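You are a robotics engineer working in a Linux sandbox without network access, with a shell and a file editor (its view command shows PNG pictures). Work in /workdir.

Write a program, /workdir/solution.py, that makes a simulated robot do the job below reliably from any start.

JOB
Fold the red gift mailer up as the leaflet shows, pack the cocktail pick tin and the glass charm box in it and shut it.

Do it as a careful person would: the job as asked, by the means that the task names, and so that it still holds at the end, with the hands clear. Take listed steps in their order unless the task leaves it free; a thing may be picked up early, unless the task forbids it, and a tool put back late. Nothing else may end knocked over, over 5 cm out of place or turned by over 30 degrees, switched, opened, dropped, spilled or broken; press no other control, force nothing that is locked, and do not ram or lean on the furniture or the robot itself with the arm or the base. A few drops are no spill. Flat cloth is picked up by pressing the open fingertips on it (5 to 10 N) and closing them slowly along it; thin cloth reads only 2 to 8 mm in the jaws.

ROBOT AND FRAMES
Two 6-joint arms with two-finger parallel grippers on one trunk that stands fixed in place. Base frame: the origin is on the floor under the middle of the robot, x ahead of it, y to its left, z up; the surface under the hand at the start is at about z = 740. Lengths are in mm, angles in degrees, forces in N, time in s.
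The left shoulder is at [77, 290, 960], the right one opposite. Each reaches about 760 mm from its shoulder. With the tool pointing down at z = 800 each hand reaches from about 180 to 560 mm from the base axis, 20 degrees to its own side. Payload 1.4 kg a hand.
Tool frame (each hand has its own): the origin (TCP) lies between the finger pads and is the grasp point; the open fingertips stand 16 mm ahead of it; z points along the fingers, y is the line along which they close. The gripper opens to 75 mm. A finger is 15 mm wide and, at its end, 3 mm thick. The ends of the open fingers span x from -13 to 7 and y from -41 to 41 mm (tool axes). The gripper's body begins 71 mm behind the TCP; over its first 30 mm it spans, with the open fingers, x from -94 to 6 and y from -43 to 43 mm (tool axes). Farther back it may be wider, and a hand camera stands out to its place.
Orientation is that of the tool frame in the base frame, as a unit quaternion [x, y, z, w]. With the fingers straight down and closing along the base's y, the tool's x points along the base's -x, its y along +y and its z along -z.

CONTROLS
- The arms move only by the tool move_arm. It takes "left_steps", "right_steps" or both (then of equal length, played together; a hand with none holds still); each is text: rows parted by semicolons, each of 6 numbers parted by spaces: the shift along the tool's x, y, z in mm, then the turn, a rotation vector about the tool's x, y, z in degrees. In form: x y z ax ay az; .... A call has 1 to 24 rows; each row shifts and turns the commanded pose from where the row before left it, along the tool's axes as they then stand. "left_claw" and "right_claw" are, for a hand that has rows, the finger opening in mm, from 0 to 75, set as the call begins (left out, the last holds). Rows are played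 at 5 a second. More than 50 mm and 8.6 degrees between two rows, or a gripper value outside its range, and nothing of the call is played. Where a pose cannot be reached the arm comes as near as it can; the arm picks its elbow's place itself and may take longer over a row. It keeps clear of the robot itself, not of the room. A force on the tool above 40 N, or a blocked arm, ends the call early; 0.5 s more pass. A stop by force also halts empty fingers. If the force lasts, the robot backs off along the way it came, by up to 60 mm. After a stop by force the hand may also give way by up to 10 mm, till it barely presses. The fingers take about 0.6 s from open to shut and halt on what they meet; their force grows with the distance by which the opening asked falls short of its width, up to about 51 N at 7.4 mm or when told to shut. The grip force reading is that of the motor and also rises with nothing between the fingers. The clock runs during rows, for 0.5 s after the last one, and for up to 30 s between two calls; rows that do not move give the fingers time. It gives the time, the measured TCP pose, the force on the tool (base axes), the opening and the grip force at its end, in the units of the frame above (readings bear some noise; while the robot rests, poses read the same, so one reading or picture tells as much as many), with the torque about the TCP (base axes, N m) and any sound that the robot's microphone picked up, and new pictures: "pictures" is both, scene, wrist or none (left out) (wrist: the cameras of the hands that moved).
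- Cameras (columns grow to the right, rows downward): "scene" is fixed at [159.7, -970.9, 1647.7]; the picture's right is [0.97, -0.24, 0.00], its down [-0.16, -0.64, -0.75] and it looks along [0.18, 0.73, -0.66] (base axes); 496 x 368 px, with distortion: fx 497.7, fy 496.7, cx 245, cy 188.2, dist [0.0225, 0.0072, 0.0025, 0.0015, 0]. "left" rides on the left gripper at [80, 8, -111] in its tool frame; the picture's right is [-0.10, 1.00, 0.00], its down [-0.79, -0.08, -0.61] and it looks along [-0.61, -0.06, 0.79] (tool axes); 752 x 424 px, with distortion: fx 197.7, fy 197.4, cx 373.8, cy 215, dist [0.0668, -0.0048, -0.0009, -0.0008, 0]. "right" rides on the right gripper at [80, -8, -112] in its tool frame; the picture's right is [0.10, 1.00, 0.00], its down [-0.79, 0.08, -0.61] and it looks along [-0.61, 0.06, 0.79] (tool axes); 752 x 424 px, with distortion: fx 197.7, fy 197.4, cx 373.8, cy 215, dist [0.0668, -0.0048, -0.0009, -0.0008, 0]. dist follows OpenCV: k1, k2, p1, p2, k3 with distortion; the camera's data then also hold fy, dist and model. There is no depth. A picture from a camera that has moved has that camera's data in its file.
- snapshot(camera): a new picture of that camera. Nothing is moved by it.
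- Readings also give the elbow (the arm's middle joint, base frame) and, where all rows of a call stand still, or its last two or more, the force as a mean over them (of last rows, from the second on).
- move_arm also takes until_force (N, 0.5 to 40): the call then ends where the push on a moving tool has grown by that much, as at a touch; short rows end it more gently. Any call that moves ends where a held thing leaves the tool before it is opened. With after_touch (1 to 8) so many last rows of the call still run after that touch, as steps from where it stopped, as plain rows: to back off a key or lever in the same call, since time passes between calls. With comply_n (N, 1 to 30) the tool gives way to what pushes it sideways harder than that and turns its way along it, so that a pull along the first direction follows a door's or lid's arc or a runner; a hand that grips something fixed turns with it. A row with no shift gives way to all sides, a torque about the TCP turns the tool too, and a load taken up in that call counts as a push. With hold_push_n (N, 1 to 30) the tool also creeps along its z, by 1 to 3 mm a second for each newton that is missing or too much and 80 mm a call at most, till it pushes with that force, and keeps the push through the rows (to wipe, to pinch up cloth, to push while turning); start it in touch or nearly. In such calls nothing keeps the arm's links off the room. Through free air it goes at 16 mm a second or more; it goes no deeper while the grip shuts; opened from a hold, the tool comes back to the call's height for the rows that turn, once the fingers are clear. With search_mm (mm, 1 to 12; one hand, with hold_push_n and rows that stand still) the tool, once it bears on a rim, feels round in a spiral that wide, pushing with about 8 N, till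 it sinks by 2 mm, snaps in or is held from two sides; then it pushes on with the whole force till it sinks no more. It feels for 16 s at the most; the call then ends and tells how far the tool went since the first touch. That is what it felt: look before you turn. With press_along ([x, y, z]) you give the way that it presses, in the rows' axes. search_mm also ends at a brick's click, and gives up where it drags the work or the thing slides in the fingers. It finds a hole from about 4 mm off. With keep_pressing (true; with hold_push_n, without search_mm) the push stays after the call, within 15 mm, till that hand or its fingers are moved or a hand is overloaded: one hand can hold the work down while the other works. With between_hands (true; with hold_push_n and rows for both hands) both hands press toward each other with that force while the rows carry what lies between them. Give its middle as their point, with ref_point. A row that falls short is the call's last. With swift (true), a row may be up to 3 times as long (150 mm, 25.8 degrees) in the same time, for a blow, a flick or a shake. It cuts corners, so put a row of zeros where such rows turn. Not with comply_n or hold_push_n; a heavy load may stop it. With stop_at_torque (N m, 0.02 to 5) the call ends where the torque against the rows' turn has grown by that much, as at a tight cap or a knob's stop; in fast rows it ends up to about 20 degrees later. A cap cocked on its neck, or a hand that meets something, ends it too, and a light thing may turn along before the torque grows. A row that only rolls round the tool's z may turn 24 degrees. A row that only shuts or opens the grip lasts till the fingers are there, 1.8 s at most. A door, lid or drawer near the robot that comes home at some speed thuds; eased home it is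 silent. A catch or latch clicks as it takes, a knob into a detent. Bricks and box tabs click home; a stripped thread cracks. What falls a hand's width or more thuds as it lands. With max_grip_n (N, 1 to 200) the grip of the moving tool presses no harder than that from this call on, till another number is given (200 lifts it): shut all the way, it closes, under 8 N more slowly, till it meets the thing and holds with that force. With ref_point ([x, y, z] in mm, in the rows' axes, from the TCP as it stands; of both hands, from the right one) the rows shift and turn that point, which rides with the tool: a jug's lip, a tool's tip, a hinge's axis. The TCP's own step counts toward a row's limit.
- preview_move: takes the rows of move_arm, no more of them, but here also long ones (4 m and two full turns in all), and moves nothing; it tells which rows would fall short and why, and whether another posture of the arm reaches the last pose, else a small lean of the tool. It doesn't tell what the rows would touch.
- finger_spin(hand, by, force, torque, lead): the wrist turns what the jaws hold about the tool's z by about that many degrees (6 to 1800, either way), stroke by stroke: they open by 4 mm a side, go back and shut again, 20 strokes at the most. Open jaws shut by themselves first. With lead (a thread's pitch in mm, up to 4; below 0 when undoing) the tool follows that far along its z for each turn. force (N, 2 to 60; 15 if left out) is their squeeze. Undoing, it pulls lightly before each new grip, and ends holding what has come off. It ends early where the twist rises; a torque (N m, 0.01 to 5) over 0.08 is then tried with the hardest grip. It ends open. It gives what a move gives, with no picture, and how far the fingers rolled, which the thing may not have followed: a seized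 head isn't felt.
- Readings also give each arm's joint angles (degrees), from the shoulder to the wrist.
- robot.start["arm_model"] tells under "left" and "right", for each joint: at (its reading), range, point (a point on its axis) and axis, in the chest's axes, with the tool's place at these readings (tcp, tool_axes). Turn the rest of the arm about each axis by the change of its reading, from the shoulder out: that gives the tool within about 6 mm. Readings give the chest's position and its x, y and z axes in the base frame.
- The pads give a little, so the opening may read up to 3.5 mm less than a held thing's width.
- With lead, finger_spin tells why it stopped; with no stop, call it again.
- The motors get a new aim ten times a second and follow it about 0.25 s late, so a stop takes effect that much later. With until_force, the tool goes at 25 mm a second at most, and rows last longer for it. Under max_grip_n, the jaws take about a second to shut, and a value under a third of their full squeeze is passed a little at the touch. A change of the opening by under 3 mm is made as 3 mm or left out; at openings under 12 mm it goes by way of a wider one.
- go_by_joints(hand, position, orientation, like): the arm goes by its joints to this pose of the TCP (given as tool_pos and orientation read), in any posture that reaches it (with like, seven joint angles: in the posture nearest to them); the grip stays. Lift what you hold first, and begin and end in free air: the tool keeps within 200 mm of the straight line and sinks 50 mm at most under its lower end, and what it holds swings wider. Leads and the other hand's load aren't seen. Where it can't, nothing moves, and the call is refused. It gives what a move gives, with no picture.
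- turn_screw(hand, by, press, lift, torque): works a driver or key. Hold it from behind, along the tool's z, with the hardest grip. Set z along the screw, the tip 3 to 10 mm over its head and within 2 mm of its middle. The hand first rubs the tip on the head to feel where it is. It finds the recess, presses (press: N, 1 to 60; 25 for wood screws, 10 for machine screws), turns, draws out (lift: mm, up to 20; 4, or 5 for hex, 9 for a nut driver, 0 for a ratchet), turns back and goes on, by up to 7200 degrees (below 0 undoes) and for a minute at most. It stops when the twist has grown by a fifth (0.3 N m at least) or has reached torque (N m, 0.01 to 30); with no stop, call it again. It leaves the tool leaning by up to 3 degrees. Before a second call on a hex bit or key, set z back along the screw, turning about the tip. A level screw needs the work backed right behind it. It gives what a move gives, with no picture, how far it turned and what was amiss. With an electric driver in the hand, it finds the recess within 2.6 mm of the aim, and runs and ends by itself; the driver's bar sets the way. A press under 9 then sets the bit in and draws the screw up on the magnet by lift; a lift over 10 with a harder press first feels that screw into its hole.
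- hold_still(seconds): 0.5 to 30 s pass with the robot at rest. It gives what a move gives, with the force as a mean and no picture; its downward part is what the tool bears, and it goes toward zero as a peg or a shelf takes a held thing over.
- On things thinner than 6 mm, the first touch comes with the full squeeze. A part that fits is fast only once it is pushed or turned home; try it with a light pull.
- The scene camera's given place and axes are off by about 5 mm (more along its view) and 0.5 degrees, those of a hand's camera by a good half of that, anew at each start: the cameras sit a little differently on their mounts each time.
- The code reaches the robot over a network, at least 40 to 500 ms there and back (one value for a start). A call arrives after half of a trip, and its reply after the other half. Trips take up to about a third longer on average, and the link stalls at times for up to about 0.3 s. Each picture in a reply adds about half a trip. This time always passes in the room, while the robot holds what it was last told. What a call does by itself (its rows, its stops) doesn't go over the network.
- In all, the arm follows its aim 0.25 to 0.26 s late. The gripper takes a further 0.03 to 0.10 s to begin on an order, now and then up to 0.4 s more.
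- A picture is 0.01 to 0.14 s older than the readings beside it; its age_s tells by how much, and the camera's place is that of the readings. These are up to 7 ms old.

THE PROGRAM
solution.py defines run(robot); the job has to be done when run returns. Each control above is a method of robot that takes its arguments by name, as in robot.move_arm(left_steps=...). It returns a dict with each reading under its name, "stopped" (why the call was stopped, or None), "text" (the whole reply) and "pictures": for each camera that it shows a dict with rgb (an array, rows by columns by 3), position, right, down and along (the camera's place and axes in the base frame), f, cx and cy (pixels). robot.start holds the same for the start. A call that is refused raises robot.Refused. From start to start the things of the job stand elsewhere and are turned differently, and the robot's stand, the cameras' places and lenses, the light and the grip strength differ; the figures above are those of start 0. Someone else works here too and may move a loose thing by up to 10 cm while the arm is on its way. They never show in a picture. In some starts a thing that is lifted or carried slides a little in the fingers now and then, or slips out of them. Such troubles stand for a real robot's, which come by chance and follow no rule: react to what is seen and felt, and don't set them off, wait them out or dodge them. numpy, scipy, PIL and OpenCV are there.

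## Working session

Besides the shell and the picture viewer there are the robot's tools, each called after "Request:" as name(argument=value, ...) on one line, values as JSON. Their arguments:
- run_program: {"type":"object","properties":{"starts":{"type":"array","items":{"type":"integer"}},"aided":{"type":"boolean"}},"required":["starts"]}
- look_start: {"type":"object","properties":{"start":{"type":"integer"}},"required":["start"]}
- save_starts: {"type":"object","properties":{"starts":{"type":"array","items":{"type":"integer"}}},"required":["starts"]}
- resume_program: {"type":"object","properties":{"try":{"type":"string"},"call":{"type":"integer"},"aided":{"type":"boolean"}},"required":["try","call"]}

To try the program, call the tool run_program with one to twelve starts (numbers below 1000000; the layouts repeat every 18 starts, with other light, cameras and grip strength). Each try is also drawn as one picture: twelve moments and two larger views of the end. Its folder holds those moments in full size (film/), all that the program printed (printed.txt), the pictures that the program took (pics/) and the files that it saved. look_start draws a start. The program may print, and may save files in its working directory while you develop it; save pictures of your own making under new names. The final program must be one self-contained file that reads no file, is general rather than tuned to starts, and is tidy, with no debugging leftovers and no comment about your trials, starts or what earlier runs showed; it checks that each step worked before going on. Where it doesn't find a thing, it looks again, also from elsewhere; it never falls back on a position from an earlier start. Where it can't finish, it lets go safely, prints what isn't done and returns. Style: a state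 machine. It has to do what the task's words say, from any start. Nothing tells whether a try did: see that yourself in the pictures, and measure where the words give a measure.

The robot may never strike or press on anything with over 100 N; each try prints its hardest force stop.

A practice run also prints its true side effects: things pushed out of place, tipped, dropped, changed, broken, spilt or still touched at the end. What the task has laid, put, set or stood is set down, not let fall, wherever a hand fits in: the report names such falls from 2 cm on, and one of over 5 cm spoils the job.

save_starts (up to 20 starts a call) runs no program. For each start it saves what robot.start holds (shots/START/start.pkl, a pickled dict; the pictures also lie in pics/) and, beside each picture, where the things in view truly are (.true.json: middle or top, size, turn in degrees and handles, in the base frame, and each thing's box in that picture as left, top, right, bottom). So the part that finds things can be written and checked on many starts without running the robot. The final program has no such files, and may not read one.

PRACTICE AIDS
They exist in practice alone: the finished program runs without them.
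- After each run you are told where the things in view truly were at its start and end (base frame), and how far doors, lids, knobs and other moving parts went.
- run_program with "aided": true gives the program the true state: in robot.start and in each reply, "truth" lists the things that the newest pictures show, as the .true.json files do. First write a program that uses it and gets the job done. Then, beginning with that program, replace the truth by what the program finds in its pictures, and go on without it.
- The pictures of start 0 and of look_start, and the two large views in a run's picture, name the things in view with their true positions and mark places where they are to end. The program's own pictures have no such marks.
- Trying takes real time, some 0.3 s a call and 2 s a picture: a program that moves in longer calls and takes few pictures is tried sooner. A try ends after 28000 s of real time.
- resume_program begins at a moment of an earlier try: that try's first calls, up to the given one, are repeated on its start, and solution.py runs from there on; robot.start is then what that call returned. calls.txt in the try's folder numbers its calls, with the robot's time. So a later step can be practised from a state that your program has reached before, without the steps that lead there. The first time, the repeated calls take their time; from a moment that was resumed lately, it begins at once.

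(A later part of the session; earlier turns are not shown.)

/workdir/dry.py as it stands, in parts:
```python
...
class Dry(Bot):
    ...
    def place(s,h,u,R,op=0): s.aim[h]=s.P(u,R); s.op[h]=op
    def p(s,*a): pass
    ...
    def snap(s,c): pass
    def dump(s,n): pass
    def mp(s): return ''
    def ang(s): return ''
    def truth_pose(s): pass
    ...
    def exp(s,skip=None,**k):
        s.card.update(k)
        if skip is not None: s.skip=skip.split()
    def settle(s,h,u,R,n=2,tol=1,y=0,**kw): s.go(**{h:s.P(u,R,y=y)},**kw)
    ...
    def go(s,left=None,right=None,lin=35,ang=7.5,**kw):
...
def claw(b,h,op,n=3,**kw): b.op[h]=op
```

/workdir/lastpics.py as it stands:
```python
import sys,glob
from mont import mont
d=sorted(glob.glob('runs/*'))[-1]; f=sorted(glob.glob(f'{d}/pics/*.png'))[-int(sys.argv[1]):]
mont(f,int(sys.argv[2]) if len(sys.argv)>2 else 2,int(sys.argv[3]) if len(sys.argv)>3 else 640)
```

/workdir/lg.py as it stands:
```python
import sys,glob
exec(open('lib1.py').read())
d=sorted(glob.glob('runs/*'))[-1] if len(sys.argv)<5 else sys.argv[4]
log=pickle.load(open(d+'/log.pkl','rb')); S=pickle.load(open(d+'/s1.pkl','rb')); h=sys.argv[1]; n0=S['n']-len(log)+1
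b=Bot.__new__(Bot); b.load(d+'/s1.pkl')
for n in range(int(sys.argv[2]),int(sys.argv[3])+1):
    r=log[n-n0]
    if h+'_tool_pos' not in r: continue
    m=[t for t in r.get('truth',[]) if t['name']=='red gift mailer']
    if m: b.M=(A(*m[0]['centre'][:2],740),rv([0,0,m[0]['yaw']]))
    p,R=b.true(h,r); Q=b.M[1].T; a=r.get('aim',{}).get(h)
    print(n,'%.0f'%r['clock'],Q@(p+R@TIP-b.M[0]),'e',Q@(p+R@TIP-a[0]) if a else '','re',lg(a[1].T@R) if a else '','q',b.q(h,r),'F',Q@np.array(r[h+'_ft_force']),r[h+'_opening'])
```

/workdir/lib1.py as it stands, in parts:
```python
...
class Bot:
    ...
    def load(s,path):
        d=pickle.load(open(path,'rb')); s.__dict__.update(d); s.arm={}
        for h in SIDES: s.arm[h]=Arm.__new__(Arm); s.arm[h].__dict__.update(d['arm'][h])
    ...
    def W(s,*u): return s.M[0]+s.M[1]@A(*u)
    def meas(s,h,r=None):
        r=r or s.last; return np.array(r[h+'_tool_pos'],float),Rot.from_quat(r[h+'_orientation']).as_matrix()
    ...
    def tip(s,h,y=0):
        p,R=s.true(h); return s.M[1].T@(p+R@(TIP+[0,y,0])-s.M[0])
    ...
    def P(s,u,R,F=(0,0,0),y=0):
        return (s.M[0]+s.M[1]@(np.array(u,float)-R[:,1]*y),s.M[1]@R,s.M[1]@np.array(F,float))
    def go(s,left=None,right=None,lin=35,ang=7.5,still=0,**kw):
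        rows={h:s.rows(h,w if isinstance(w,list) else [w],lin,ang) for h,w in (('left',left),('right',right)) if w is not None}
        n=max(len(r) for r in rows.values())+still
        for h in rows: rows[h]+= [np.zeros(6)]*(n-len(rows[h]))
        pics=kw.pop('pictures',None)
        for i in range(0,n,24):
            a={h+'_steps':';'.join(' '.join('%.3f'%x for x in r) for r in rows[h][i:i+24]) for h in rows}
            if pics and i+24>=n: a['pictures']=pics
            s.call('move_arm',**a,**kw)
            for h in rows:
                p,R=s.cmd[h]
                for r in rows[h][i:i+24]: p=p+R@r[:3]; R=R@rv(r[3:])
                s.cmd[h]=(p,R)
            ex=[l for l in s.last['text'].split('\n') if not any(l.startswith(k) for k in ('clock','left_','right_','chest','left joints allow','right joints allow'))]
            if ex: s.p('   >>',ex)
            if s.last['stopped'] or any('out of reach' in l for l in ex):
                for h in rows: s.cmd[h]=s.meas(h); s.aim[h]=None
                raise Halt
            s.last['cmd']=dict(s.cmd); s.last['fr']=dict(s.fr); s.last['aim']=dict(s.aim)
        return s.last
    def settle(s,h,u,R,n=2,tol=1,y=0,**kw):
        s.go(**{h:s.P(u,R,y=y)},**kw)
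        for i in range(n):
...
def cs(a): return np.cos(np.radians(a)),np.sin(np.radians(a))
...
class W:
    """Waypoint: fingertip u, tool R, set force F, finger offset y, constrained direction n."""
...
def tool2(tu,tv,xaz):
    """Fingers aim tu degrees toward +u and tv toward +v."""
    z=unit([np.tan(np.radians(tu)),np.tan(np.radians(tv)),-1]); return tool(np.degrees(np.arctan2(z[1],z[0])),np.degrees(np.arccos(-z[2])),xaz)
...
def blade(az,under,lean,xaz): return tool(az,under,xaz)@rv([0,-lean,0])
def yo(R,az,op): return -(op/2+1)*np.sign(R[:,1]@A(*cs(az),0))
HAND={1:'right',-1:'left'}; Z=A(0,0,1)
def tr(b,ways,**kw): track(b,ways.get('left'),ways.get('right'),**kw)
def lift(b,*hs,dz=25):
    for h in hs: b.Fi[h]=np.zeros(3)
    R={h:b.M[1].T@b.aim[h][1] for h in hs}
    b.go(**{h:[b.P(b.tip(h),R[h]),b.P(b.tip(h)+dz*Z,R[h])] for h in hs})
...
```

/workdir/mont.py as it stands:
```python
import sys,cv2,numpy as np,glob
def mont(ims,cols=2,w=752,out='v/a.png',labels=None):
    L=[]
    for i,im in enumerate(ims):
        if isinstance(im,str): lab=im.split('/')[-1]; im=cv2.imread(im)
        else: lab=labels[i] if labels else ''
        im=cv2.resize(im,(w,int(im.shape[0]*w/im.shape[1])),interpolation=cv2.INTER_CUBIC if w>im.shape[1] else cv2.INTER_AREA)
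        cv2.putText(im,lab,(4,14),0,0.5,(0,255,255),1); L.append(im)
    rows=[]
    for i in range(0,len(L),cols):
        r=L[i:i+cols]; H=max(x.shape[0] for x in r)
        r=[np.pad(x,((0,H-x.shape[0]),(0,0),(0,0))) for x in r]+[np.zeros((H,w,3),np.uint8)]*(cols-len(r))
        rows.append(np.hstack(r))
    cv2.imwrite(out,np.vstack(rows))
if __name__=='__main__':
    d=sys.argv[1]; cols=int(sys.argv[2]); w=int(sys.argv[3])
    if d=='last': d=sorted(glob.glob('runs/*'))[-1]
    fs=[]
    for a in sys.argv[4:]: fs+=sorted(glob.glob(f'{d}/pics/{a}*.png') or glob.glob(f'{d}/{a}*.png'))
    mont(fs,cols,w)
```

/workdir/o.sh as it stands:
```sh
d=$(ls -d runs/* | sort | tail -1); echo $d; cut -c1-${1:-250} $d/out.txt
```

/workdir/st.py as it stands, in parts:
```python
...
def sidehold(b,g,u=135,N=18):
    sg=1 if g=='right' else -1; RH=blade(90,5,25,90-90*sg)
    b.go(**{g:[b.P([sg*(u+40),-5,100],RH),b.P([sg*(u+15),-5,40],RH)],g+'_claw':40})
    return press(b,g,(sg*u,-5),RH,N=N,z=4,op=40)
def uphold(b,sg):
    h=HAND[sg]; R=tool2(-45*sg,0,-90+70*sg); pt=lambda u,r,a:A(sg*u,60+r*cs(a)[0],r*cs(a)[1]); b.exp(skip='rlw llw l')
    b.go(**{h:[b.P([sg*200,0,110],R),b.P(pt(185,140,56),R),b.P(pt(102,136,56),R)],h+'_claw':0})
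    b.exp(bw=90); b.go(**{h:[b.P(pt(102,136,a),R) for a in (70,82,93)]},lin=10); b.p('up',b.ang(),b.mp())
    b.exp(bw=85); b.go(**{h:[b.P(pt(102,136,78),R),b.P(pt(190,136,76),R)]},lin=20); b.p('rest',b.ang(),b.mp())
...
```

View /workdir/v/a.png

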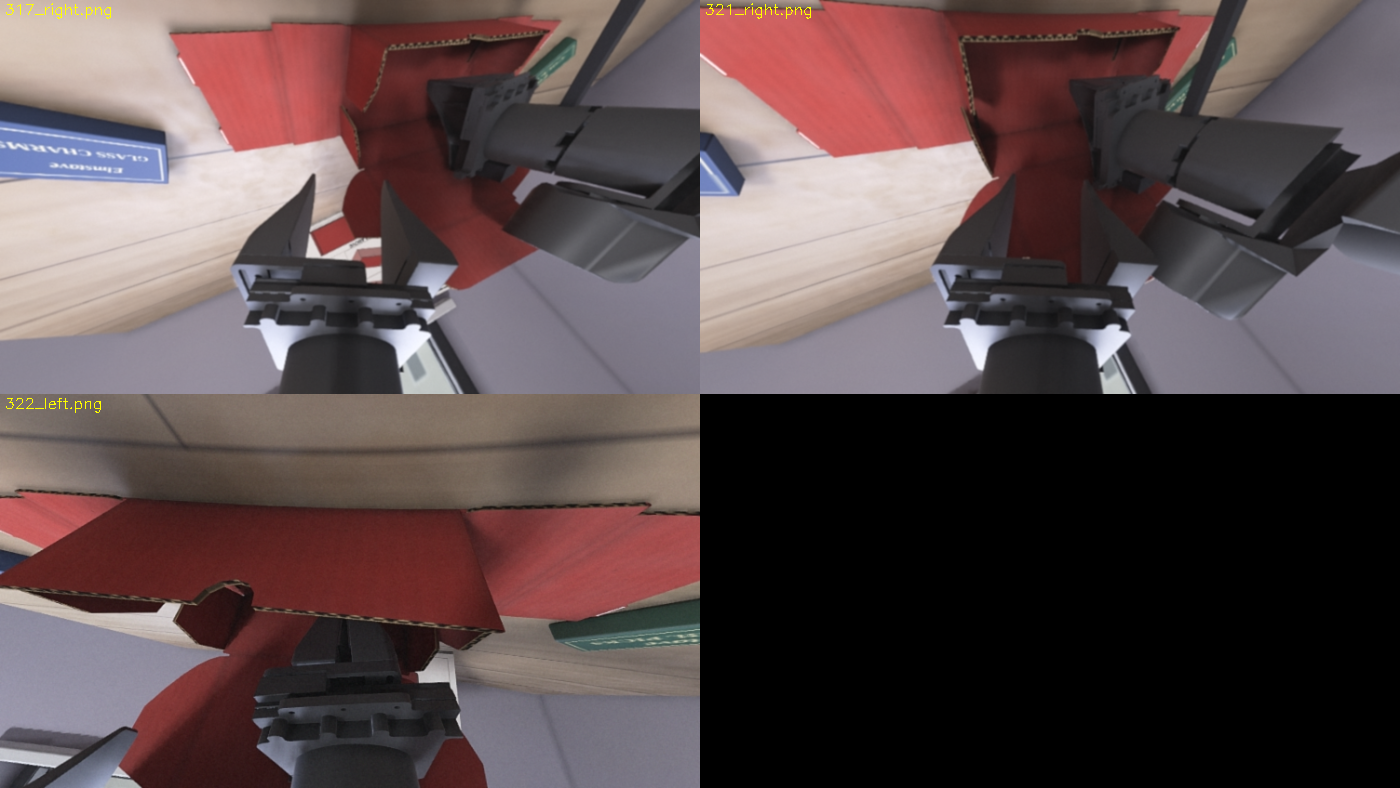

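```bash
cd /workdir; python3 lg.py right 254 262; grep -n "" runs/054_start10/calls.txt | sed -n 245,262p | cut -c1-100; cat e17.py | head -40
```

```text
254 490 [217.4   0.9  59.5] e [ 1.4  0.9 -0.5] re [ 0.2 -0.   0. ] q [ 12.1  18.7 123.8  15.   86.8  11.5] F [ 0.7  5.3 -1.6] 0.0
255 491 [208.8   0.1  23.8] e [ 0.5  0.1 -0.3] re [0.1 0.1 0.2] q [ 13.5  24.5 126.    7.   87.1  12.9] F [0.3 3.3 1.1] 56.6
256 492 [209.6  -1.1  12.2] e [ 1.3 -1.  -0.2] re [0.2 0.2 0.2] q [ 13.5  26.4 126.7   4.5  87.1  12.9] F [0.1 0.1 1.8] 56.6
257 493 [209.5  -1.8  10.2] e [ 1.2 -1.8 -2.2] re [0.3 0.4 0.2] q [ 13.5  26.8 126.7   4.3  87.1  12.9] F [ 0.5 -0.9  1.8] 56.6
258 494 [210.9  -3.6   6.6] e [ 2.6 -3.6 -0.9] re [0.4 0.7 0.3] q [ 13.4  27.4 126.9   4.1  87.2  12.8] F [ 0.2 -0.9 10.7] 56.2
259 498 [196.1  -3.2   7.1] e [ 0.8 -3.1 -0.5] re [ 0.7  0.8 -0.2] q [ 16.1  27.9 125.8   4.7  88.4  14.8] F [ 6.4 -4.1  5.7] 56.9
260 498 [195.8  -2.8   7.4] e [ 0.5 -2.8 -0.2] re [ 0.6  1.  -0.2] q [ 16.1  27.9 125.5   5.   88.3  14.8] F [ 6.8 -6.4  4.3] 56.9
261 502 [138.4   0.5 119.9] e [-10.7   0.6   2.9] re [-2.5  0.5 -0.2] q [ 16.   13.4 119.7  18.8  71.6  21.1] F [ 0.5  1.8 -1.9] 56.6
245:245 475.2 s move_arm
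246:246 478.0 s move_arm
247:247 482.1 s move_arm
248:248 483.2 s move_arm
249:249 484.1 s move_arm
250:250 485.1 s move_arm
251:251 487.3 s move_arm
252:252 489.9 s move_arm
253:253 491.0 s move_arm
254:254 492.0 s move_arm
255:255 492.8 s move_arm
256:256 494.2 s move_arm
257:257 497.6 s move_arm
258:258 498.4 s move_arm
259:259 501.5 s move_arm
260:260 501.6 s snapshot
261:261 502.9 s move_arm
262:262 504.1 s move_arm
@guard
def run(b):
    b.load('/workdir/runs/004_start10/s0.pkl')
    b.snap('scene'); drag(b,300,0,-90,tag='drag'); b.dump('s0'); b.p('calls',b.n)
    sg=-1; h,g=HAND[sg],HAND[-sg]; az=270-19*sg; RH=blade(0,0,25,90+90*sg); d=A(*cs(az),0)
    b.go(**{g:b.P([0,-10,30],RH),h:b.P([sg*105,222,50],blade(az,7,10,90-109*sg)),g+'_claw':50,h+'_claw':60},pictures='scene')
    H=press(b,g,(0,-10),RH,op=50)
    for lean,un in ((0,7),(12,7),(25,7),(25,3),(25,14)):
        R=blade(az,un,lean,90-109*sg); y=yo(R,az,60); E=A(sg*108,210,0); z0=low(R)
        b.go(**{h:b.P(E-8*d+20*Z,R,y=y)})
        b.settle(h,E-7*d+(z0+5)*Z,R,y=y,n=1)
        b.go(**{h:b.P(E-6*d+z0*Z,R,-4*Z,y)},lin=3,still=1); z0=b.tip(h,y)[2]; o=f'lean {lean} {un}:'
        for f,fz in ((0,4),(1,3),(2,3),(3,3),(4,3),(5,3),(6,3),(6,1)):
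            b.go(**{h:b.P(E+z0*Z,R,f*d-fz*Z,y)},lin=3); t=b.tip(h,y); o+=' (%.1f %.1f)'%((t-E)@d,t[2])
        b.p(o,b.ang(),b.mp())
        if un==7: b.snap(h)
        b.go(**{h:[b.P(b.tip(h,y)-2*d,R,y=y),b.P(E-8*d+20*Z,R,y=y)]})
```

```bash
cd /workdir; cat >> st.py <<'E'
def wallpt(u,th,s): return A(u,-56.5-s*cs(th)[0],1.25+s*cs(th)[1])
def pinchwall(b,g,u=38,th=84):
    sg=1 if g=='right' else -1; R=blade(90,90-th,20,90-90*sg); b.exp(skip='fw')
    b.go(**{g:[b.P([sg*150,-55,120],R),b.P(wallpt(sg*(u+22),th,100),R)],g+'_claw':36}); b.settle(g,wallpt(sg*(u+12),th,72),R,n=1,tol=2)
    b.go(**{g:b.P(wallpt(sg*u,th,36),R)},lin=9); claw(b,g,0,n=5,max_grip_n=30); b.p('pinch',b.tip(g),b.last[g+'_opening'],b.ang(),b.mp())
def side(b,sg,u=38):
    h,g=HAND[sg],HAND[-sg]; k='lr'[sg>0]; az=90+90*sg; U=A(sg,0,0); C=A(sg*93.3,0,1.25); R=lambda un,le:blade(az,un,le,270); RG=lambda un:blade(90,un,20,90+90*sg)
    b.exp(skip=f'{k}iw {k}wt {k}ow'); b.go(**{h:[b.P([sg*215,-20,110],R(30,10)),b.P([sg*245,-25,30],R(45,10))],h+'_claw':0})
    pinchwall(b,g); p0=b.tip(g); b.exp(skip=f'{k}iw {k}wt {k}ow fw')
    b.go(**{g:b.P(p0+[0,9,38],RG(-4))},lin=8); b.p('lifted',b.tip(g),b.ang(),b.mp())
    b.settle(h,A(sg*240,-25,10),R(45,10),n=1,tol=2); b.go(**{h:b.P([sg*207,-25,9],R(45,10))},lin=8); b.p('under',b.tip(h),b.ang(),b.mp()); b.snap(h)
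    pg=A(p0[0],-56.5,p0[2])
    b.go(**{g:b.P(pg,RG(0),-3*Z),h:b.P([sg*207,-22,16],R(45,10))},lin=6); p=b.tip(g); b.go(**{g:b.P([pg[0],pg[1],p[2]],RG(0),-16*Z)}); b.p('down',b.tip(g),b.ang(),b.mp())
    for a in (15,30,50,70,90):
        b.exp(**{k+'ow':a}); c,s=cs(a); b.go(**{h:b.P(C+np.interp(a,[15,90],[116,112])*(c*U+s*Z)+3*(s*U-c*Z)+A(0,np.interp(a,[0,50],[-22,0]),0),R(np.interp(a,[30,90],[45,30]),np.interp(a,[30,80],[10,24])),1.5*(c*Z-s*U))},lin=12); b.p(b.n,'ow',a,b.ang(),b.mp())
    b.dump('s0'); b.p('calls',b.n)
def roll(b,sg):
    h,g=HAND[sg],HAND[-sg]; k='lr'[sg>0]; az=90+90*sg; U=A(sg,0,0); R=lambda un,le=24:blade(az,un,le,270)
    for ps,r,un,op,f in ((110,46,30,0,3),(130,45,28,24,3),(150,44,25,50,4),(170,43,22,70,4),(190,42,19,66,4),(205,42,16,54,4),(220,42,13,44,3),(235,42,9,33,3),(250,42,5,22,2),(262,42,2,14,1)):
        c,s=cs(ps); n=s*U-c*Z; p=A(sg*np.interp(ps,[90,200],[92,87.5]),0,65)+r*(c*U+s*Z)+3*n; y=-yo(R(un),az,op); b.exp(**{k+'wt':min(90,ps-90),k+'iw':max(0,ps-180)})
        b.go(**{h:b.P(p,R(un),A(0,0,-f*n[2]) if ps>180 else -f*n,y),h+'_claw':op},lin=6,still=1); b.p(b.n,'roll',ps,b.tip(h,y)-p,b.last[h+'_opening'],b.ang(),b.mp())
        if ps in (170,235): b.snap(h)
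    b.go(**{h:b.P([sg*90,0,23],R(0)),h+'_claw':0},lin=3,still=6,max_grip_n=30); b.p(b.n,'lock',b.tip(h),b.last[h+'_opening'],b.ang(),b.mp()); b.snap(h)
    claw(b,h,30,max_grip_n=200); b.p(b.ang()); b.go(**{h:[b.P([sg*90,-20,80],R(0)),b.P([sg*150,-30,110],R(0))]},lin=12); b.snap(h); b.p('rest',b.ang(),b.mp())
E
cat > e32.py <<'E'
def go32(b):
    side(b,1); roll(b,1)
@guard
def run(b):
    b.load('/workdir/runs/053_start10/s1.pkl'); b.snap('scene'); b.truth_pose()
    H=sidehold(b,'left',160); uphold(b,1); lift(b,'left',dz=90); b.dump('s00'); b.p('calls',b.n); go32(b); b.p('calls',b.n)
E
cat > t12.py <<'E'
exec(open('dry.py').read()); exec(compile(open('e32.py').read(),'e','exec'))
b=Dry(397,bw=85,l=4,fw=84,rbe=80,lbe=80,rfe=86,lfe=86); b.place('left',[-160,-5,95],blade(90,5,25,180),40); b.place('right',[190,93,132],tool2(-45,0,-20),0)
go32(b)
E
python3 t12.py; cat lib1.py st.py e32.py > solution.py
```

```text
21 roll:99<go32:2 rF:rbe=2@2/2
22 roll:99<go32:2 rF:rfe=0@0/1 rF:rbe=0@0/1
23 roll:99<go32:2 rF:rfe=-3@0/1 rF:rbe=-1@0/1 rW:tf=10@1/1
24 roll:99<go32:2 rF:rfe=-3@0/1 rF:rbe=-2@0/1 rW:tf=9@1/1
25 roll:101<go32:2 rF:rfe=-3@0/2 rF:rbe=-1@2/2 rW:tf=9@2/2
26 roll:102<go32:2 rW:tf=9@0/11
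```

Request:
resume_program(try="runs/053_start10", call=236, aided=true)

```text
start 10: the program ran to its end; ended at 517 s after 39 calls; force stops 0; side effects: gift box front is still touched; gift box right side is still touched; gift box right inner is still touched; picture: runs/055_start10/film.png
truly, at the start (base frame, mm): red gift mailer middle [364.0, 6.0, 741.0], turned -83.0 degrees; cocktail pick tin middle [413.0, 258.0, 749.0], turned -40.0 degrees; red gift mailer inside top [368.0, 6.0, 743.0], turned -83.0 degrees; glass charm box middle [423.0, -311.0, 750.0], turned -116.0 degrees; red gift mailer left wall top middle [344.0, 165.0, 741.0], turned to 0.0 degrees (shut 90.0, open 0.0); red gift mailer left inner wall middle [340.0, 199.0, 741.0], turned to 0.0 degrees (shut 90.0, open 0.0); red gift mailer right front ear middle [293.0, -119.0, 741.0], turned to -0.0 degrees (shut 90.0, open 0.0); red gift mailer left outer wall middle [349.0, 130.0, 741.0], turned to -0.0 degrees (shut 90.0, open 0.0); red gift mailer right outer wall middle [380.0, -118.0, 741.0], turned to -0.0 degrees (shut 90.0, open 0.0); red gift mailer right wall top middle [384.0, -153.0, 741.0], turned to 0.0 degrees (shut 90.0, open 0.0); red gift mailer right inner wall middle [389.0, -187.0, 741.0], turned to 0.0 degrees (shut 90.0, open 0.0); red gift mailer left back ear middle [436.0, 131.0, 741.0], turned to 0.0 degrees (shut 90.0, open 0.0); red gift mailer left front ear middle [264.0, 109.0, 741.0], turned to -0.0 degrees (shut 90.0, open 0.0); red gift mailer front wall middle [277.0, -5.0, 741.0], turned to 0.0 degrees (shut 90.0, open 0.0); red gift mailer right back ear middle [465.0, -97.0, 741.0], turned to 0.0 degrees (shut 90.0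, open 0.0); red gift mailer left lid wing middle [525.0, 132.0, 741.0], turned to 0.0 degrees (shut 90.0, open 0.0)
truly, at the end (base frame, mm): red gift mailer middle [406.0, 13.0, 742.0], turned -87.0 degrees; cocktail pick tin middle [423.0, 272.0, 749.0], turned -24.0 degrees; red gift mailer inside top [410.0, 13.0, 743.0], turned -87.0 degrees; glass charm box middle [423.0, -311.0, 750.0], turned -116.0 degrees; red gift mailer right front ear middle [379.0, -79.0, 772.0], turned to 89.5 degrees (shut 90.0, open 0.0); red gift mailer right inner wall middle [410.0, -66.0, 778.0], turned to 102.3 degrees (shut 90.0, open 0.0); red gift mailer right outer wall middle [411.0, -81.0, 773.0], turned to 89.1 degrees (shut 90.0, open 0.0); red gift mailer right wall top middle [411.0, -78.0, 806.0], turned to 60.7 degrees (shut 90.0, open 0.0); red gift mailer front wall middle [349.0, 9.0, 773.0], turned to 89.7 degrees (shut 90.0, open 0.0); red gift mailer right back ear middle [448.0, -75.0, 776.0], turned to 89.3 degrees (shut 90.0, open 0.0); red gift mailer left front ear middle [369.0, 102.0, 772.0], turned to 86.2 degrees (shut 90.0, open 0.0); red gift mailer left back ear middle [438.0, 109.0, 776.0], turned to 80.8 degrees (shut 90.0, open 0.0); red gift mailer left outer wall middle [398.0, 137.0, 742.0], turned to 0.2 degrees (shut 90.0, open 0.0); red gift mailer back wall middle [468.0, 16.0, 773.0], turned to 79.5 degrees (shut 90.0, open 0.0); red gift mailer right lid wing middle [485.0, -88.0, 858.0], turned to 1.4 degrees (shut 90.0, open 0.0); red gift mailer left wall top middle [396.0, 172.0, 742.0], turned to -0.3 degrees (shut 90.0, open 0.0)
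truly, parts that move: red gift mailer left wall top turns from 90 (shut) to 0 (open) degrees: 0 at the start, -0.3 to 0 on the way, -0.3 at the end; red gift mailer left inner wall turns from 90 (shut) to 0 (open) degrees: 0 at the start, 0 to 0.4 on the way, 0.3 at the end; red gift mailer right front ear turns from 90 (shut) to 0 (open) degrees: -0 at the start, -0 to 90.1 on the way, 89.5 at the end; red gift mailer left outer wall turns from 90 (shut) to 0 (open) degrees: -0 at the start, -0 to 0.7 on the way, 0.2 at the end; red gift mailer right outer wall turns from 90 (shut) to 0 (open) degrees: -0 at the start, -0 to 90.4 on the way, 89.1 at the end; red gift mailer right wall top turns from 90 (shut) to 0 (open) degrees: 0 at the start, -0.4 to 72.9 on the way, 60.7 at the end; red gift mailer right inner wall turns from 90 (shut) to 0 (open) degrees: 0 at the start, 0 to 102.3 on the way, 102.3 at the end; red gift mailer left back ear turns from 90 (shut) to 0 (open) degrees: 0 at the start, 0 to 80.8 on the way, 80.8 at the end
```

```bash
cd /workdir; sh o.sh; tail -1 $(ls -d runs/* | tail -1)/calls.txt | cut -c1-200; python3 lastpics.py 5 2 700
```

```text
runs/055_start10
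up lbe=80 lfe=86 llw=4 l=3 rbe=80 rfe=86 rlw=1 tf=0 M(0 0 2 y0 t0)
rest bw=85 fw=83 lbe=80 lfe=86 llw=4 rbe=80 rlw=1 M(0 0 2 y0 t0)
calls 248
pinch [-40.1 -58.6  35.3] 2.3 bw=83 fw=84 lbe=80 lfe=86 llw=4 l=3 rfe=86 M(-1 4 2 y1 t0)
lifted [-42.2 -44.9  71.9] bw=79 fw=75 lbe=80 lfe=86 llw=4 low=0 l=3 rfe=86 M(-2 7 21 y1 t19)
under [210.7 -23.4   7. ] bw=78 fw=75 lbe=80 lfe=86 low=0 l=3 rbe=80 rfe=86 row=0 M(-7 6 20 y2 t19)
down [-44.4 -49.6  35.5] bw=78 fw=89 lbe=80 lfe=86 l=3 rbe=80 rfe=86 riw=4 row=9 rwt=5 M(-7 8 2 y2 t0)
262 ow 15 bw=78 fw=89 lbe=80 lfe=86 l=3 rbe=80 rfe=86 riw=7 row=12 rwt=7 M(-7 8 2 y2 t0)
263 ow 30 bw=78 fw=89 lbe=80 lfe=86 rbe=80 rfe=86 riw=9 rlw=1 row=22 rwt=10 M(-7 8 2 y2 t0)
264 ow 50 bw=78 fw=89 lbe=80 lfe=86 rbe=80 rfe=86 riw=7 rlw=1 row=43 rwt=8 M(-7 8 2 y2 t0)
265 ow 70 bw=78 fw=89 lbe=80 lfe=86 rbe=82 rfe=87 riw=7 rlw=1 row=65 rwt=8 M(-7 8 2 y2 t0)
266 ow 90 bw=77 fw=89 lbe=80 lfe=86 l=3 rbe=88 rfe=89 riw=6 rlw=1 row=86 rwt=7 M(-7 8 2 y2 t0)
calls 266
267 roll 110 [-8.2 -0.2  3.4] 0.0 bw=77 fw=89 lbe=80 lfe=86 l=3 rbe=90 rfe=90 riw=12 rlw=1 row=90 rwt=14 M(-7 8 2 y2 t0)
268 roll 130 [-11.8   0.    5.9] 24.2 bw=78 fw=89 lbe=80 lfe=86 l=3 rbe=91 rfe=90 riw=14 rlw=1 row=90 rwt=32 M(-7 8 2 y2 t0)
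269 roll 150 [-12.2  -2.2   5.9] 49.9 bw=78 fw=89 lbe=80 lfe=86 l=3 rbe=93 rfe=90 riw=12 rlw=1 row=90 rwt=49 M(-7 8 1 y2 t0)
270 roll 170 [-9.7 -2.6  0.9] 70.2 bw=78 fw=89 lbe=80 lfe=86 l=3 rbe=90 rfe=89 riw=15 rlw=1 row=87 rwt=71 M(-7 8 2 y2 t0)
272 roll 190 [-5.7 -2.9 -0.1] 66.3 bw=78 fw=89 lbe=80 lfe=86 rbe=88 rfe=89 riw=35 rlw=1 row=86 rwt=72 M(-7 8 2 y2 t0)
273 roll 205 [-5.  -3.3 -1. ] 54.2 bw=78 fw=89 lbe=80 lfe=86 rbe=88 rfe=89 riw=54 rlw=1 row=87 rwt=69 M(-7 8 2 y2 t0)
274 roll 220 [-3.4 -3.7 -0.2] 43.7 bw=79 fw=89 lbe=80 lfe=86 rbe=89 rfe=89 riw=71 rlw=1 row=87 rwt=65 M(-7 8 2 y2 t0)
275 roll 235 [-4.2 -3.3  2.3] 33.1 bw=79 fw=89 lbe=80 lfe=86 rbe=89 rfe=89 riw=84 rlw=1 row=88 rwt=64 M(-8 8 1 y2 t0)
   >> ['stopped in row 2 (right hand): the held thing left the tool; the commanded pose is now the measured one']
HALT
275 516.8 s move_arm
```

View /workdir/v/a.png

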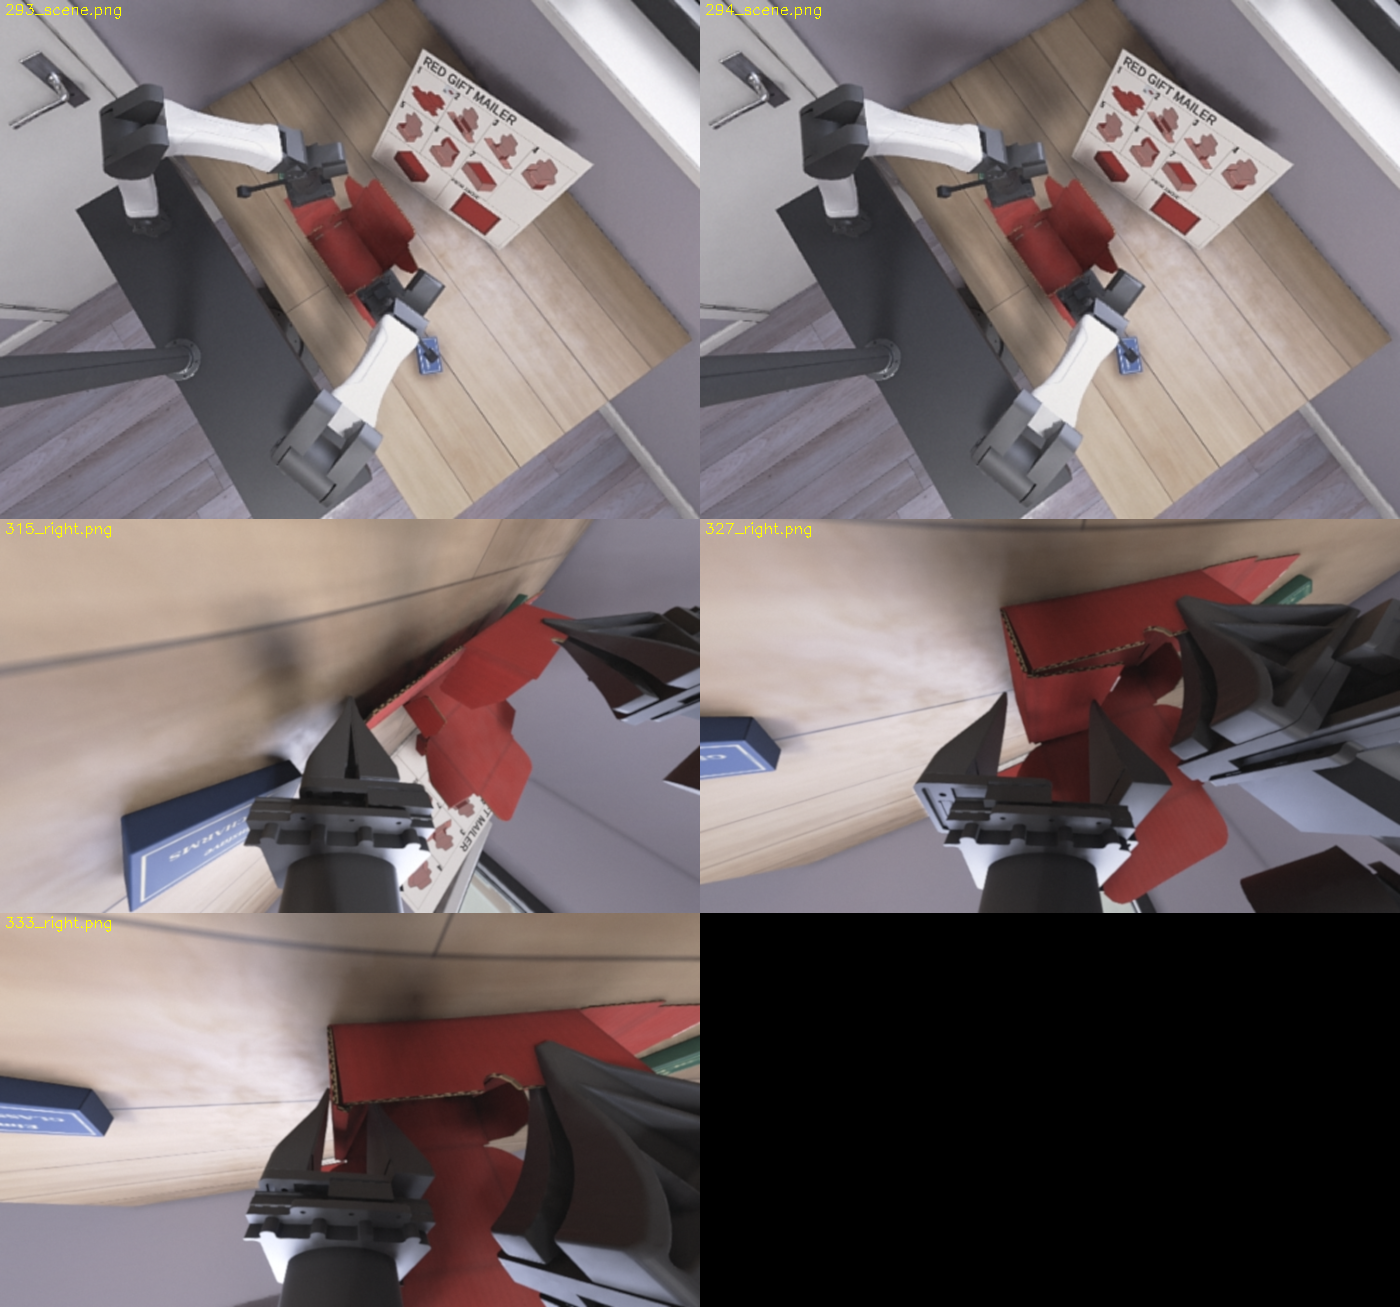

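```bash
cd /workdir; python3 - <<'E'
s=open('lib1.py').read()
old="""            if s.last['stopped'] or any('out of reach' in l for l in ex):
                for h in rows: s.cmd[h]=s.meas(h); s.aim[h]=None
                raise Halt
"""
new="""            if s.last['stopped'] or any('out of reach' in l for l in ex):
                for h in rows: s.cmd[h]=s.meas(h); s.aim[h]=None; s.tau[h]=np.zeros(6)
                if 'left the tool' in str(s.last['stopped']) and again:
                    last=lambda w:w[-1] if isinstance(w,list) else w
                    return s.go(last(left),last(right),lin,ang,still,again=again-1,**kw,**({'pictures':pics} if pics else {}))
                raise Halt
"""
assert old in s; s=s.replace(old,new).replace("def go(s,left=None,right=None,lin=35,ang=7.5,still=0,**kw):","def go(s,left=None,right=None,lin=35,ang=7.5,still=0,again=2,**kw):")
open('lib1.py','w').write(s)
s=open('st.py').read()
s=s.replace("""b.p('down',b.tip(g),b.ang(),b.mp())
""","""b.p('down',b.tip(g),b.ang(),b.mp())
    b.snap('scene'); b.truth_pose()
""")
s=s.replace("b.settle(h,A(sg*240,-25,10),R(45,10),n=1,tol=2); b.go(**{h:b.P([sg*207,-25,9]","b.settle(h,A(sg*240,-25,10),R(45,10),n=1,tol=2); b.go(**{h:b.P([sg*210,-25,8]")
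s=s.replace("b.go(**{h:b.P([sg*90,0,23],R(0)),h+'_claw':0},lin=3,still=6,max_grip_n=30); b.p(b.n,'lock',b.tip(h),b.last[h+'_opening'],b.ang(),b.mp()); b.snap(h)",
"""b.go(**{h:b.P([sg*90,0,23],R(0)),h+'_claw':0},lin=3,still=6,max_grip_n=20); b.p(b.n,'lock',b.tip(h),b.last[h+'_opening'],b.ang(),b.mp()); b.snap(h)
    for F in (6,12): b.go(**{h:b.P(b.tip(h),R(0),-F*Z)},still=2); b.p(b.n,'push',b.tip(h),b.last[h+'_opening'],b.ang(),b.mp())
    b.go(**{h:b.P(b.tip(h),R(0))})""")
open('st.py','w').write(s)
E
cat lib1.py st.py e32.py > solution.py
```

```text
(no output)
```

Request:
resume_program(try="runs/053_start10", call=236, aided=true)

```text
start 10: the program ran to its end; ended at 530 s after 49 calls; force stops 0; side effects: gift box front is still touched; picture: runs/056_start10/film.png
truly, at the start (base frame, mm): red gift mailer middle [364.0, 6.0, 741.0], turned -83.0 degrees; cocktail pick tin middle [413.0, 258.0, 749.0], turned -40.0 degrees; red gift mailer inside top [368.0, 6.0, 743.0], turned -83.0 degrees; glass charm box middle [423.0, -311.0, 750.0], turned -116.0 degrees; red gift mailer left wall top middle [344.0, 165.0, 741.0], turned to 0.0 degrees (shut 90.0, open 0.0); red gift mailer left inner wall middle [340.0, 199.0, 741.0], turned to 0.0 degrees (shut 90.0, open 0.0); red gift mailer right front ear middle [293.0, -119.0, 741.0], turned to -0.0 degrees (shut 90.0, open 0.0); red gift mailer left outer wall middle [349.0, 130.0, 741.0], turned to -0.0 degrees (shut 90.0, open 0.0); red gift mailer right outer wall middle [380.0, -118.0, 741.0], turned to -0.0 degrees (shut 90.0, open 0.0); red gift mailer right wall top middle [384.0, -153.0, 741.0], turned to 0.0 degrees (shut 90.0, open 0.0); red gift mailer right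 inner wall middle [389.0, -187.0, 741.0], turned to 0.0 degrees (shut 90.0, open 0.0); red gift mailer left back ear middle [436.0, 131.0, 741.0], turned to 0.0 degrees (shut 90.0, open 0.0); red gift mailer left front ear middle [264.0, 109.0, 741.0], turned to -0.0 degrees (shut 90.0, open 0.0); red gift mailer front wall middle [277.0, -5.0, 741.0], turned to 0.0 degrees (shut 90.0, open 0.0); red gift mailer right back ear middle [465.0, -97.0, 741.0], turned to 0.0 degrees (shut 90.0, open 0.0); red gift mailer left lid wing middle [525.0, 132.0, 741.0], turned to 0.0 degrees (shut 90.0, open 0.0)
truly, at the end (base frame, mm): red gift mailer middle [404.0, 11.0, 742.0], turned -87.0 degrees; cocktail pick tin middle [422.0, 271.0, 749.0], turned -25.0 degrees; red gift mailer inside top [408.0, 11.0, 743.0], turned -87.0 degrees; glass charm box middle [423.0, -311.0, 750.0], turned -116.0 degrees; red gift mailer front wall middle [348.0, 8.0, 773.0], turned to 89.6 degrees (shut 90.0, open 0.0); red gift mailer left front ear middle [368.0, 101.0, 772.0], turned to 86.2 degrees (shut 90.0, open 0.0); red gift mailer right inner wall middle [412.0, -141.0, 804.0], turned to -5.6 degrees (shut 90.0, open 0.0); red gift mailer right wall top middle [412.0, -140.0, 770.0], turned to 69.8 degrees (shut 90.0, open 0.0); red gift mailer right front ear middle [377.0, -82.0, 772.0], turned to 86.7 degrees (shut 90.0, open 0.0); red gift mailer left back ear middle [438.0, 107.0, 776.0], turned to 80.8 degrees (shut 90.0, open 0.0); red gift mailer left outer wall middle [398.0, 136.0, 742.0], turned to 0.7 degrees (shut 90.0, open 0.0); red gift mailer right outer wall middle [411.0, -111.0, 754.0], turned to 23.5 degrees (shut 90.0, open 0.0); red gift mailer right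 lid wing middle [490.0, -90.0, 857.0], turned to -0.0 degrees (shut 90.0, open 0.0); red gift mailer right back ear middle [448.0, -84.0, 776.0], turned to 73.1 degrees (shut 90.0, open 0.0); red gift mailer back wall middle [467.0, 14.0, 773.0], turned to 78.5 degrees (shut 90.0, open 0.0); red gift mailer left wall top middle [397.0, 171.0, 742.0], turned to -0.3 degrees (shut 90.0, open 0.0)
truly, parts that move: red gift mailer left wall top turns from 90 (shut) to 0 (open) degrees: 0 at the start, -0.3 to 0 on the way, -0.3 at the end; red gift mailer left inner wall turns from 90 (shut) to 0 (open) degrees: 0 at the start, 0 to 0.4 on the way, 0.3 at the end; red gift mailer right front ear turns from 90 (shut) to 0 (open) degrees: -0 at the start, -0 to 97.3 on the way, 86.7 at the end; red gift mailer left outer wall turns from 90 (shut) to 0 (open) degrees: -0 at the start, -0 to 0.9 on the way, 0.7 at the end; red gift mailer right outer wall turns from 90 (shut) to 0 (open) degrees: -0 at the start, -0.1 to 90.7 on the way, 23.5 at the end; red gift mailer right wall top turns from 90 (shut) to 0 (open) degrees: 0 at the start, -0.4 to 129.6 on the way, 69.8 at the end; red gift mailer right inner wall turns from 90 (shut) to 0 (open) degrees: 0 at the start, -23.1 to 14.3 on the way, -5.6 at the end; red gift mailer left back ear turns from 90 (shut) to 0 (open) degrees: 0 at the start, 0 to 80.8 on the way, 80.8 at the end
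```

```bash
cd /workdir; sh o.sh; tail -1 $(ls -d runs/* | tail -1)/calls.txt | cut -c1-200; python3 lastpics.py 2 2 700
```

```text
runs/056_start10
up lbe=80 lfe=86 llw=4 l=3 rbe=80 rfe=86 rlw=1 tf=0 M(0 0 2 y0 t0)
rest bw=85 fw=83 lbe=80 lfe=86 llw=4 rbe=80 rlw=1 M(0 0 2 y0 t0)
calls 248
pinch [-39.9 -58.5  35.2] 2.3 bw=83 fw=84 lbe=80 lfe=86 llw=4 l=3 rfe=86 M(0 3 2 y0 t0)
lifted [-41.9 -43.9  72.4] bw=79 fw=75 lbe=80 lfe=86 llw=4 low=0 l=3 rfe=86 M(-1 8 22 y1 t19)
under [212.5 -22.7   7.5] bw=78 fw=75 lbe=80 lfe=86 low=0 l=3 rbe=80 rfe=86 M(-3 8 21 y1 t19)
down [-42.5 -50.1  35.7] bw=78 fw=89 lbe=80 lfe=86 low=0 l=3 rbe=80 rfe=86 riw=5 row=10 rwt=5 M(-6 7 2 y2 t0)
263 ow 15 bw=78 fw=89 lbe=80 lfe=86 low=0 l=3 rbe=80 rfe=86 riw=8 row=12 rwt=9 M(0 0 2 y0 t0)
264 ow 30 bw=78 fw=89 lbe=80 lfe=86 low=0 rbe=80 rfe=86 riw=10 rlw=1 row=23 rwt=11 M(0 0 2 y0 t0)
265 ow 50 bw=78 fw=89 lbe=80 lfe=86 low=0 rbe=80 rfe=86 riw=7 rlw=1 row=47 rwt=8 M(0 0 2 y0 t0)
266 ow 70 bw=78 fw=89 lbe=80 lfe=86 low=0 rbe=83 rfe=88 riw=6 rlw=1 row=68 rwt=7 M(0 0 2 y0 t0)
267 ow 90 bw=78 fw=89 lbe=80 lfe=86 low=0 l=3 rbe=89 rfe=89 riw=6 rlw=1 row=89 rwt=7 M(0 0 2 y0 t0)
calls 267
268 roll 110 [-8.6  2.5  5.4] 0.0 bw=78 fw=89 lbe=80 lfe=86 low=0 l=3 rbe=90 rfe=90 riw=13 rlw=1 row=90 rwt=19 M(0 0 2 y0 t0)
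269 roll 130 [-12.4   2.4   7.7] 24.2 bw=78 fw=89 lbe=80 lfe=86 low=0 l=3 rbe=91 rfe=90 riw=14 rlw=1 row=90 rwt=35 M(0 0 2 y0 t0)
270 roll 150 [-9.2  3.3 13. ] 49.9 bw=78 fw=89 lbe=80 lfe=86 low=0 l=3 rbe=91 rfe=90 riw=5 rlw=1 row=90 rwt=30 M(0 0 1 y0 t0)
271 roll 170 [-16.    3.3  29.1] 69.8 bw=78 fw=89 lbe=80 lfe=86 low=0 l=3 rbe=90 rfe=90 riw=1 rlw=1 row=90 rwt=23 M(0 0 1 y0 t0)
273 roll 190 [-15.1   3.6  37.8] 65.1 bw=78 fw=89 lbe=80 lfe=86 low=0 l=3 rbe=92 rfe=91 riw=1 rlw=1 row=90 rwt=39 M(0 0 1 y0 t0)
274 roll 205 [-12.9   4.1  39.9] 57.7 bw=78 fw=89 lbe=80 lfe=86 low=0 l=3 rbe=94 rfe=96 riw=-6 rlw=1 row=90 rwt=59 M(0 0 1 y0 t0)
275 roll 220 [-14.5   3.9  44.7] 57.3 bw=78 fw=89 lbe=80 lfe=86 low=0 l=3 rbe=95 rfe=97 riw=-6 rlw=1 row=90 rwt=62 M(0 0 1 y0 t0)
276 roll 235 [-16.8   3.7  46.7] 57.3 bw=78 fw=89 lbe=80 lfe=86 low=0 l=3 rbe=95 rfe=92 riw=-4 rlw=1 row=90 rwt=63 M(0 0 1 y0 t0)
278 roll 250 [-25.4   5.5  58.5] 30.0 bw=79 fw=89 lbe=80 lfe=86 low=0 l=3 rbe=97 rfe=90 riw=-23 rlw=1 row=90 rwt=72 M(0 0 1 y0 t0)
279 roll 262 [-30.4   5.6  59.1] 29.6 bw=79 fw=89 lbe=80 lfe=86 low=0 l=3 rbe=97 rfe=89 riw=-22 rlw=1 row=90 rwt=74 M(0 0 1 y0 t0)
280 lock [119.7   5.4  40.1] 17.6 bw=86 fw=89 lbe=80 lfe=86 low=0 rbe=61 rfe=86 riw=-3 row=6 rwt=129 M(0 0 1 y0 t0)
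282 push [131.1   6.2  42.2] 12.5 bw=84 fw=89 lbe=80 lfe=86 low=0 rbe=62 rfe=86 riw=-5 rwt=124 M(0 0 1 y0 t0)
283 push [133.1   7.9  43.3] 12.1 bw=84 fw=89 lbe=80 lfe=86 low=0 rbe=62 rfe=86 riw=-6 rwt=122 M(0 0 1 y0 t0)
bw=84 fw=89 lbe=80 lfe=86 low=0 rbe=62 rfe=86 riw=-5 row=14 rwt=84
rest bw=78 fw=89 lbe=80 lfe=86 low=0 rbe=73 rfe=86 riw=-5 row=23 rwt=69 M(0 0 2 y0 t0)
calls 287
285 530.3 s snapshot
```

```bash
cd /workdir; python3 - <<'E'
s=open('st.py').read()
i=s.index("    for a in (15,30,50,70,90):"); j=s.index("    b.go(**{h:b.P([sg*90,0,23],R(0)),h+'_claw':0}")
s=s[:i]+"""    for a,op in ((15,0),(30,0),(50,20),(70,44),(90,66)):
        b.exp(**{k+'ow':a}); c,s=cs(a); Ra=R(np.interp(a,[30,90],[45,30]),np.interp(a,[30,80],[10,24]))
        b.go(**{h:b.P(C+np.interp(a,[15,90],[114,104])*(c*U+s*Z)+3*(s*U-c*Z)+A(0,np.interp(a,[0,50],[-22,0]),0),Ra,1.2*(c*Z-s*U),-yo(Ra,az,op)),h+'_claw':op},lin=12); b.p(b.n,'ow',a,b.ang(),b.mp())
    b.dump('s0'); b.p('calls',b.n)
def roll(b,sg):
    h,g=HAND[sg],HAND[-sg]; k='lr'[sg>0]; az=90+90*sg; U=A(sg,0,0); R=lambda un,le=24:blade(az,un,le,270); b.Fi[h]=np.zeros(3)
    for ps,r,un,op,f in ((110,39,30,66,2),(130,38,28,66,2),(150,38,25,66,2),(170,38,22,66,2),(190,39,19,62,2),(205,40,16,54,2),(220,41,13,44,2),(235,42,9,33,2),(250,42,5,22,2),(262,42,2,14,1)):
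        c,s=cs(ps); n=s*U-c*Z; p=A(sg*np.interp(ps,[90,200],[92,87.5]),0,66)+r*(c*U+s*Z)+3*n; y=-yo(R(un),az,op); b.exp(**{k+'wt':min(90,ps-90),k+'iw':max(0,ps-180)})
        tr(b,{h:W(p,R(un),A(0,0,-f*n[2]) if ps>180 else -f*n,y)},keep=True,cap=4,gain=.6,lin=6,still=1,**{h+'_claw':op}); b.p(b.n,'roll',ps,b.tip(h,y)-p,b.Fi[h],b.last[h+'_opening'],b.ang(),b.mp())
"""+s[j:]
open('st.py','w').write(s)
E
python3 t12.py;cat lib1.py st.py e32.py > solution.py
```

```text
21 roll:101<go32:2 rF:rbe=3@2/2
22 roll:101<go32:2 rF:rfe=1@0/2 rF:rbe=0@1/2
23 roll:101<go32:2 rF:rfe=-3@0/1 rF:rbe=-1@1/1 rW:tf=10@1/1
24 roll:101<go32:2 rF:rfe=-3@0/1 rF:rbe=-2@0/1 rW:tf=9@1/1
25 roll:102<go32:2 rF:rfe=-3@0/2 rF:rbe=-1@2/2 rW:tf=9@2/2
26 roll:103<go32:2 rF:rfe=-2@0/3 rF:rbe=-1@0/3 rW:tf=9@0/3 apart=16@3/3
27 roll:103<go32:2 rF:rfe=-2@0/3 rF:rbe=-1@0/3 rW:tf=9@0/3 apart=15@2/3
28 roll:104<go32:2 rF:rfe=-2@0/5 rF:rbe=-1@0/5 rW:tf=9@0/5 apart=15@1/5
29 roll:105<go32:2 rW:tf=9@0/11
```

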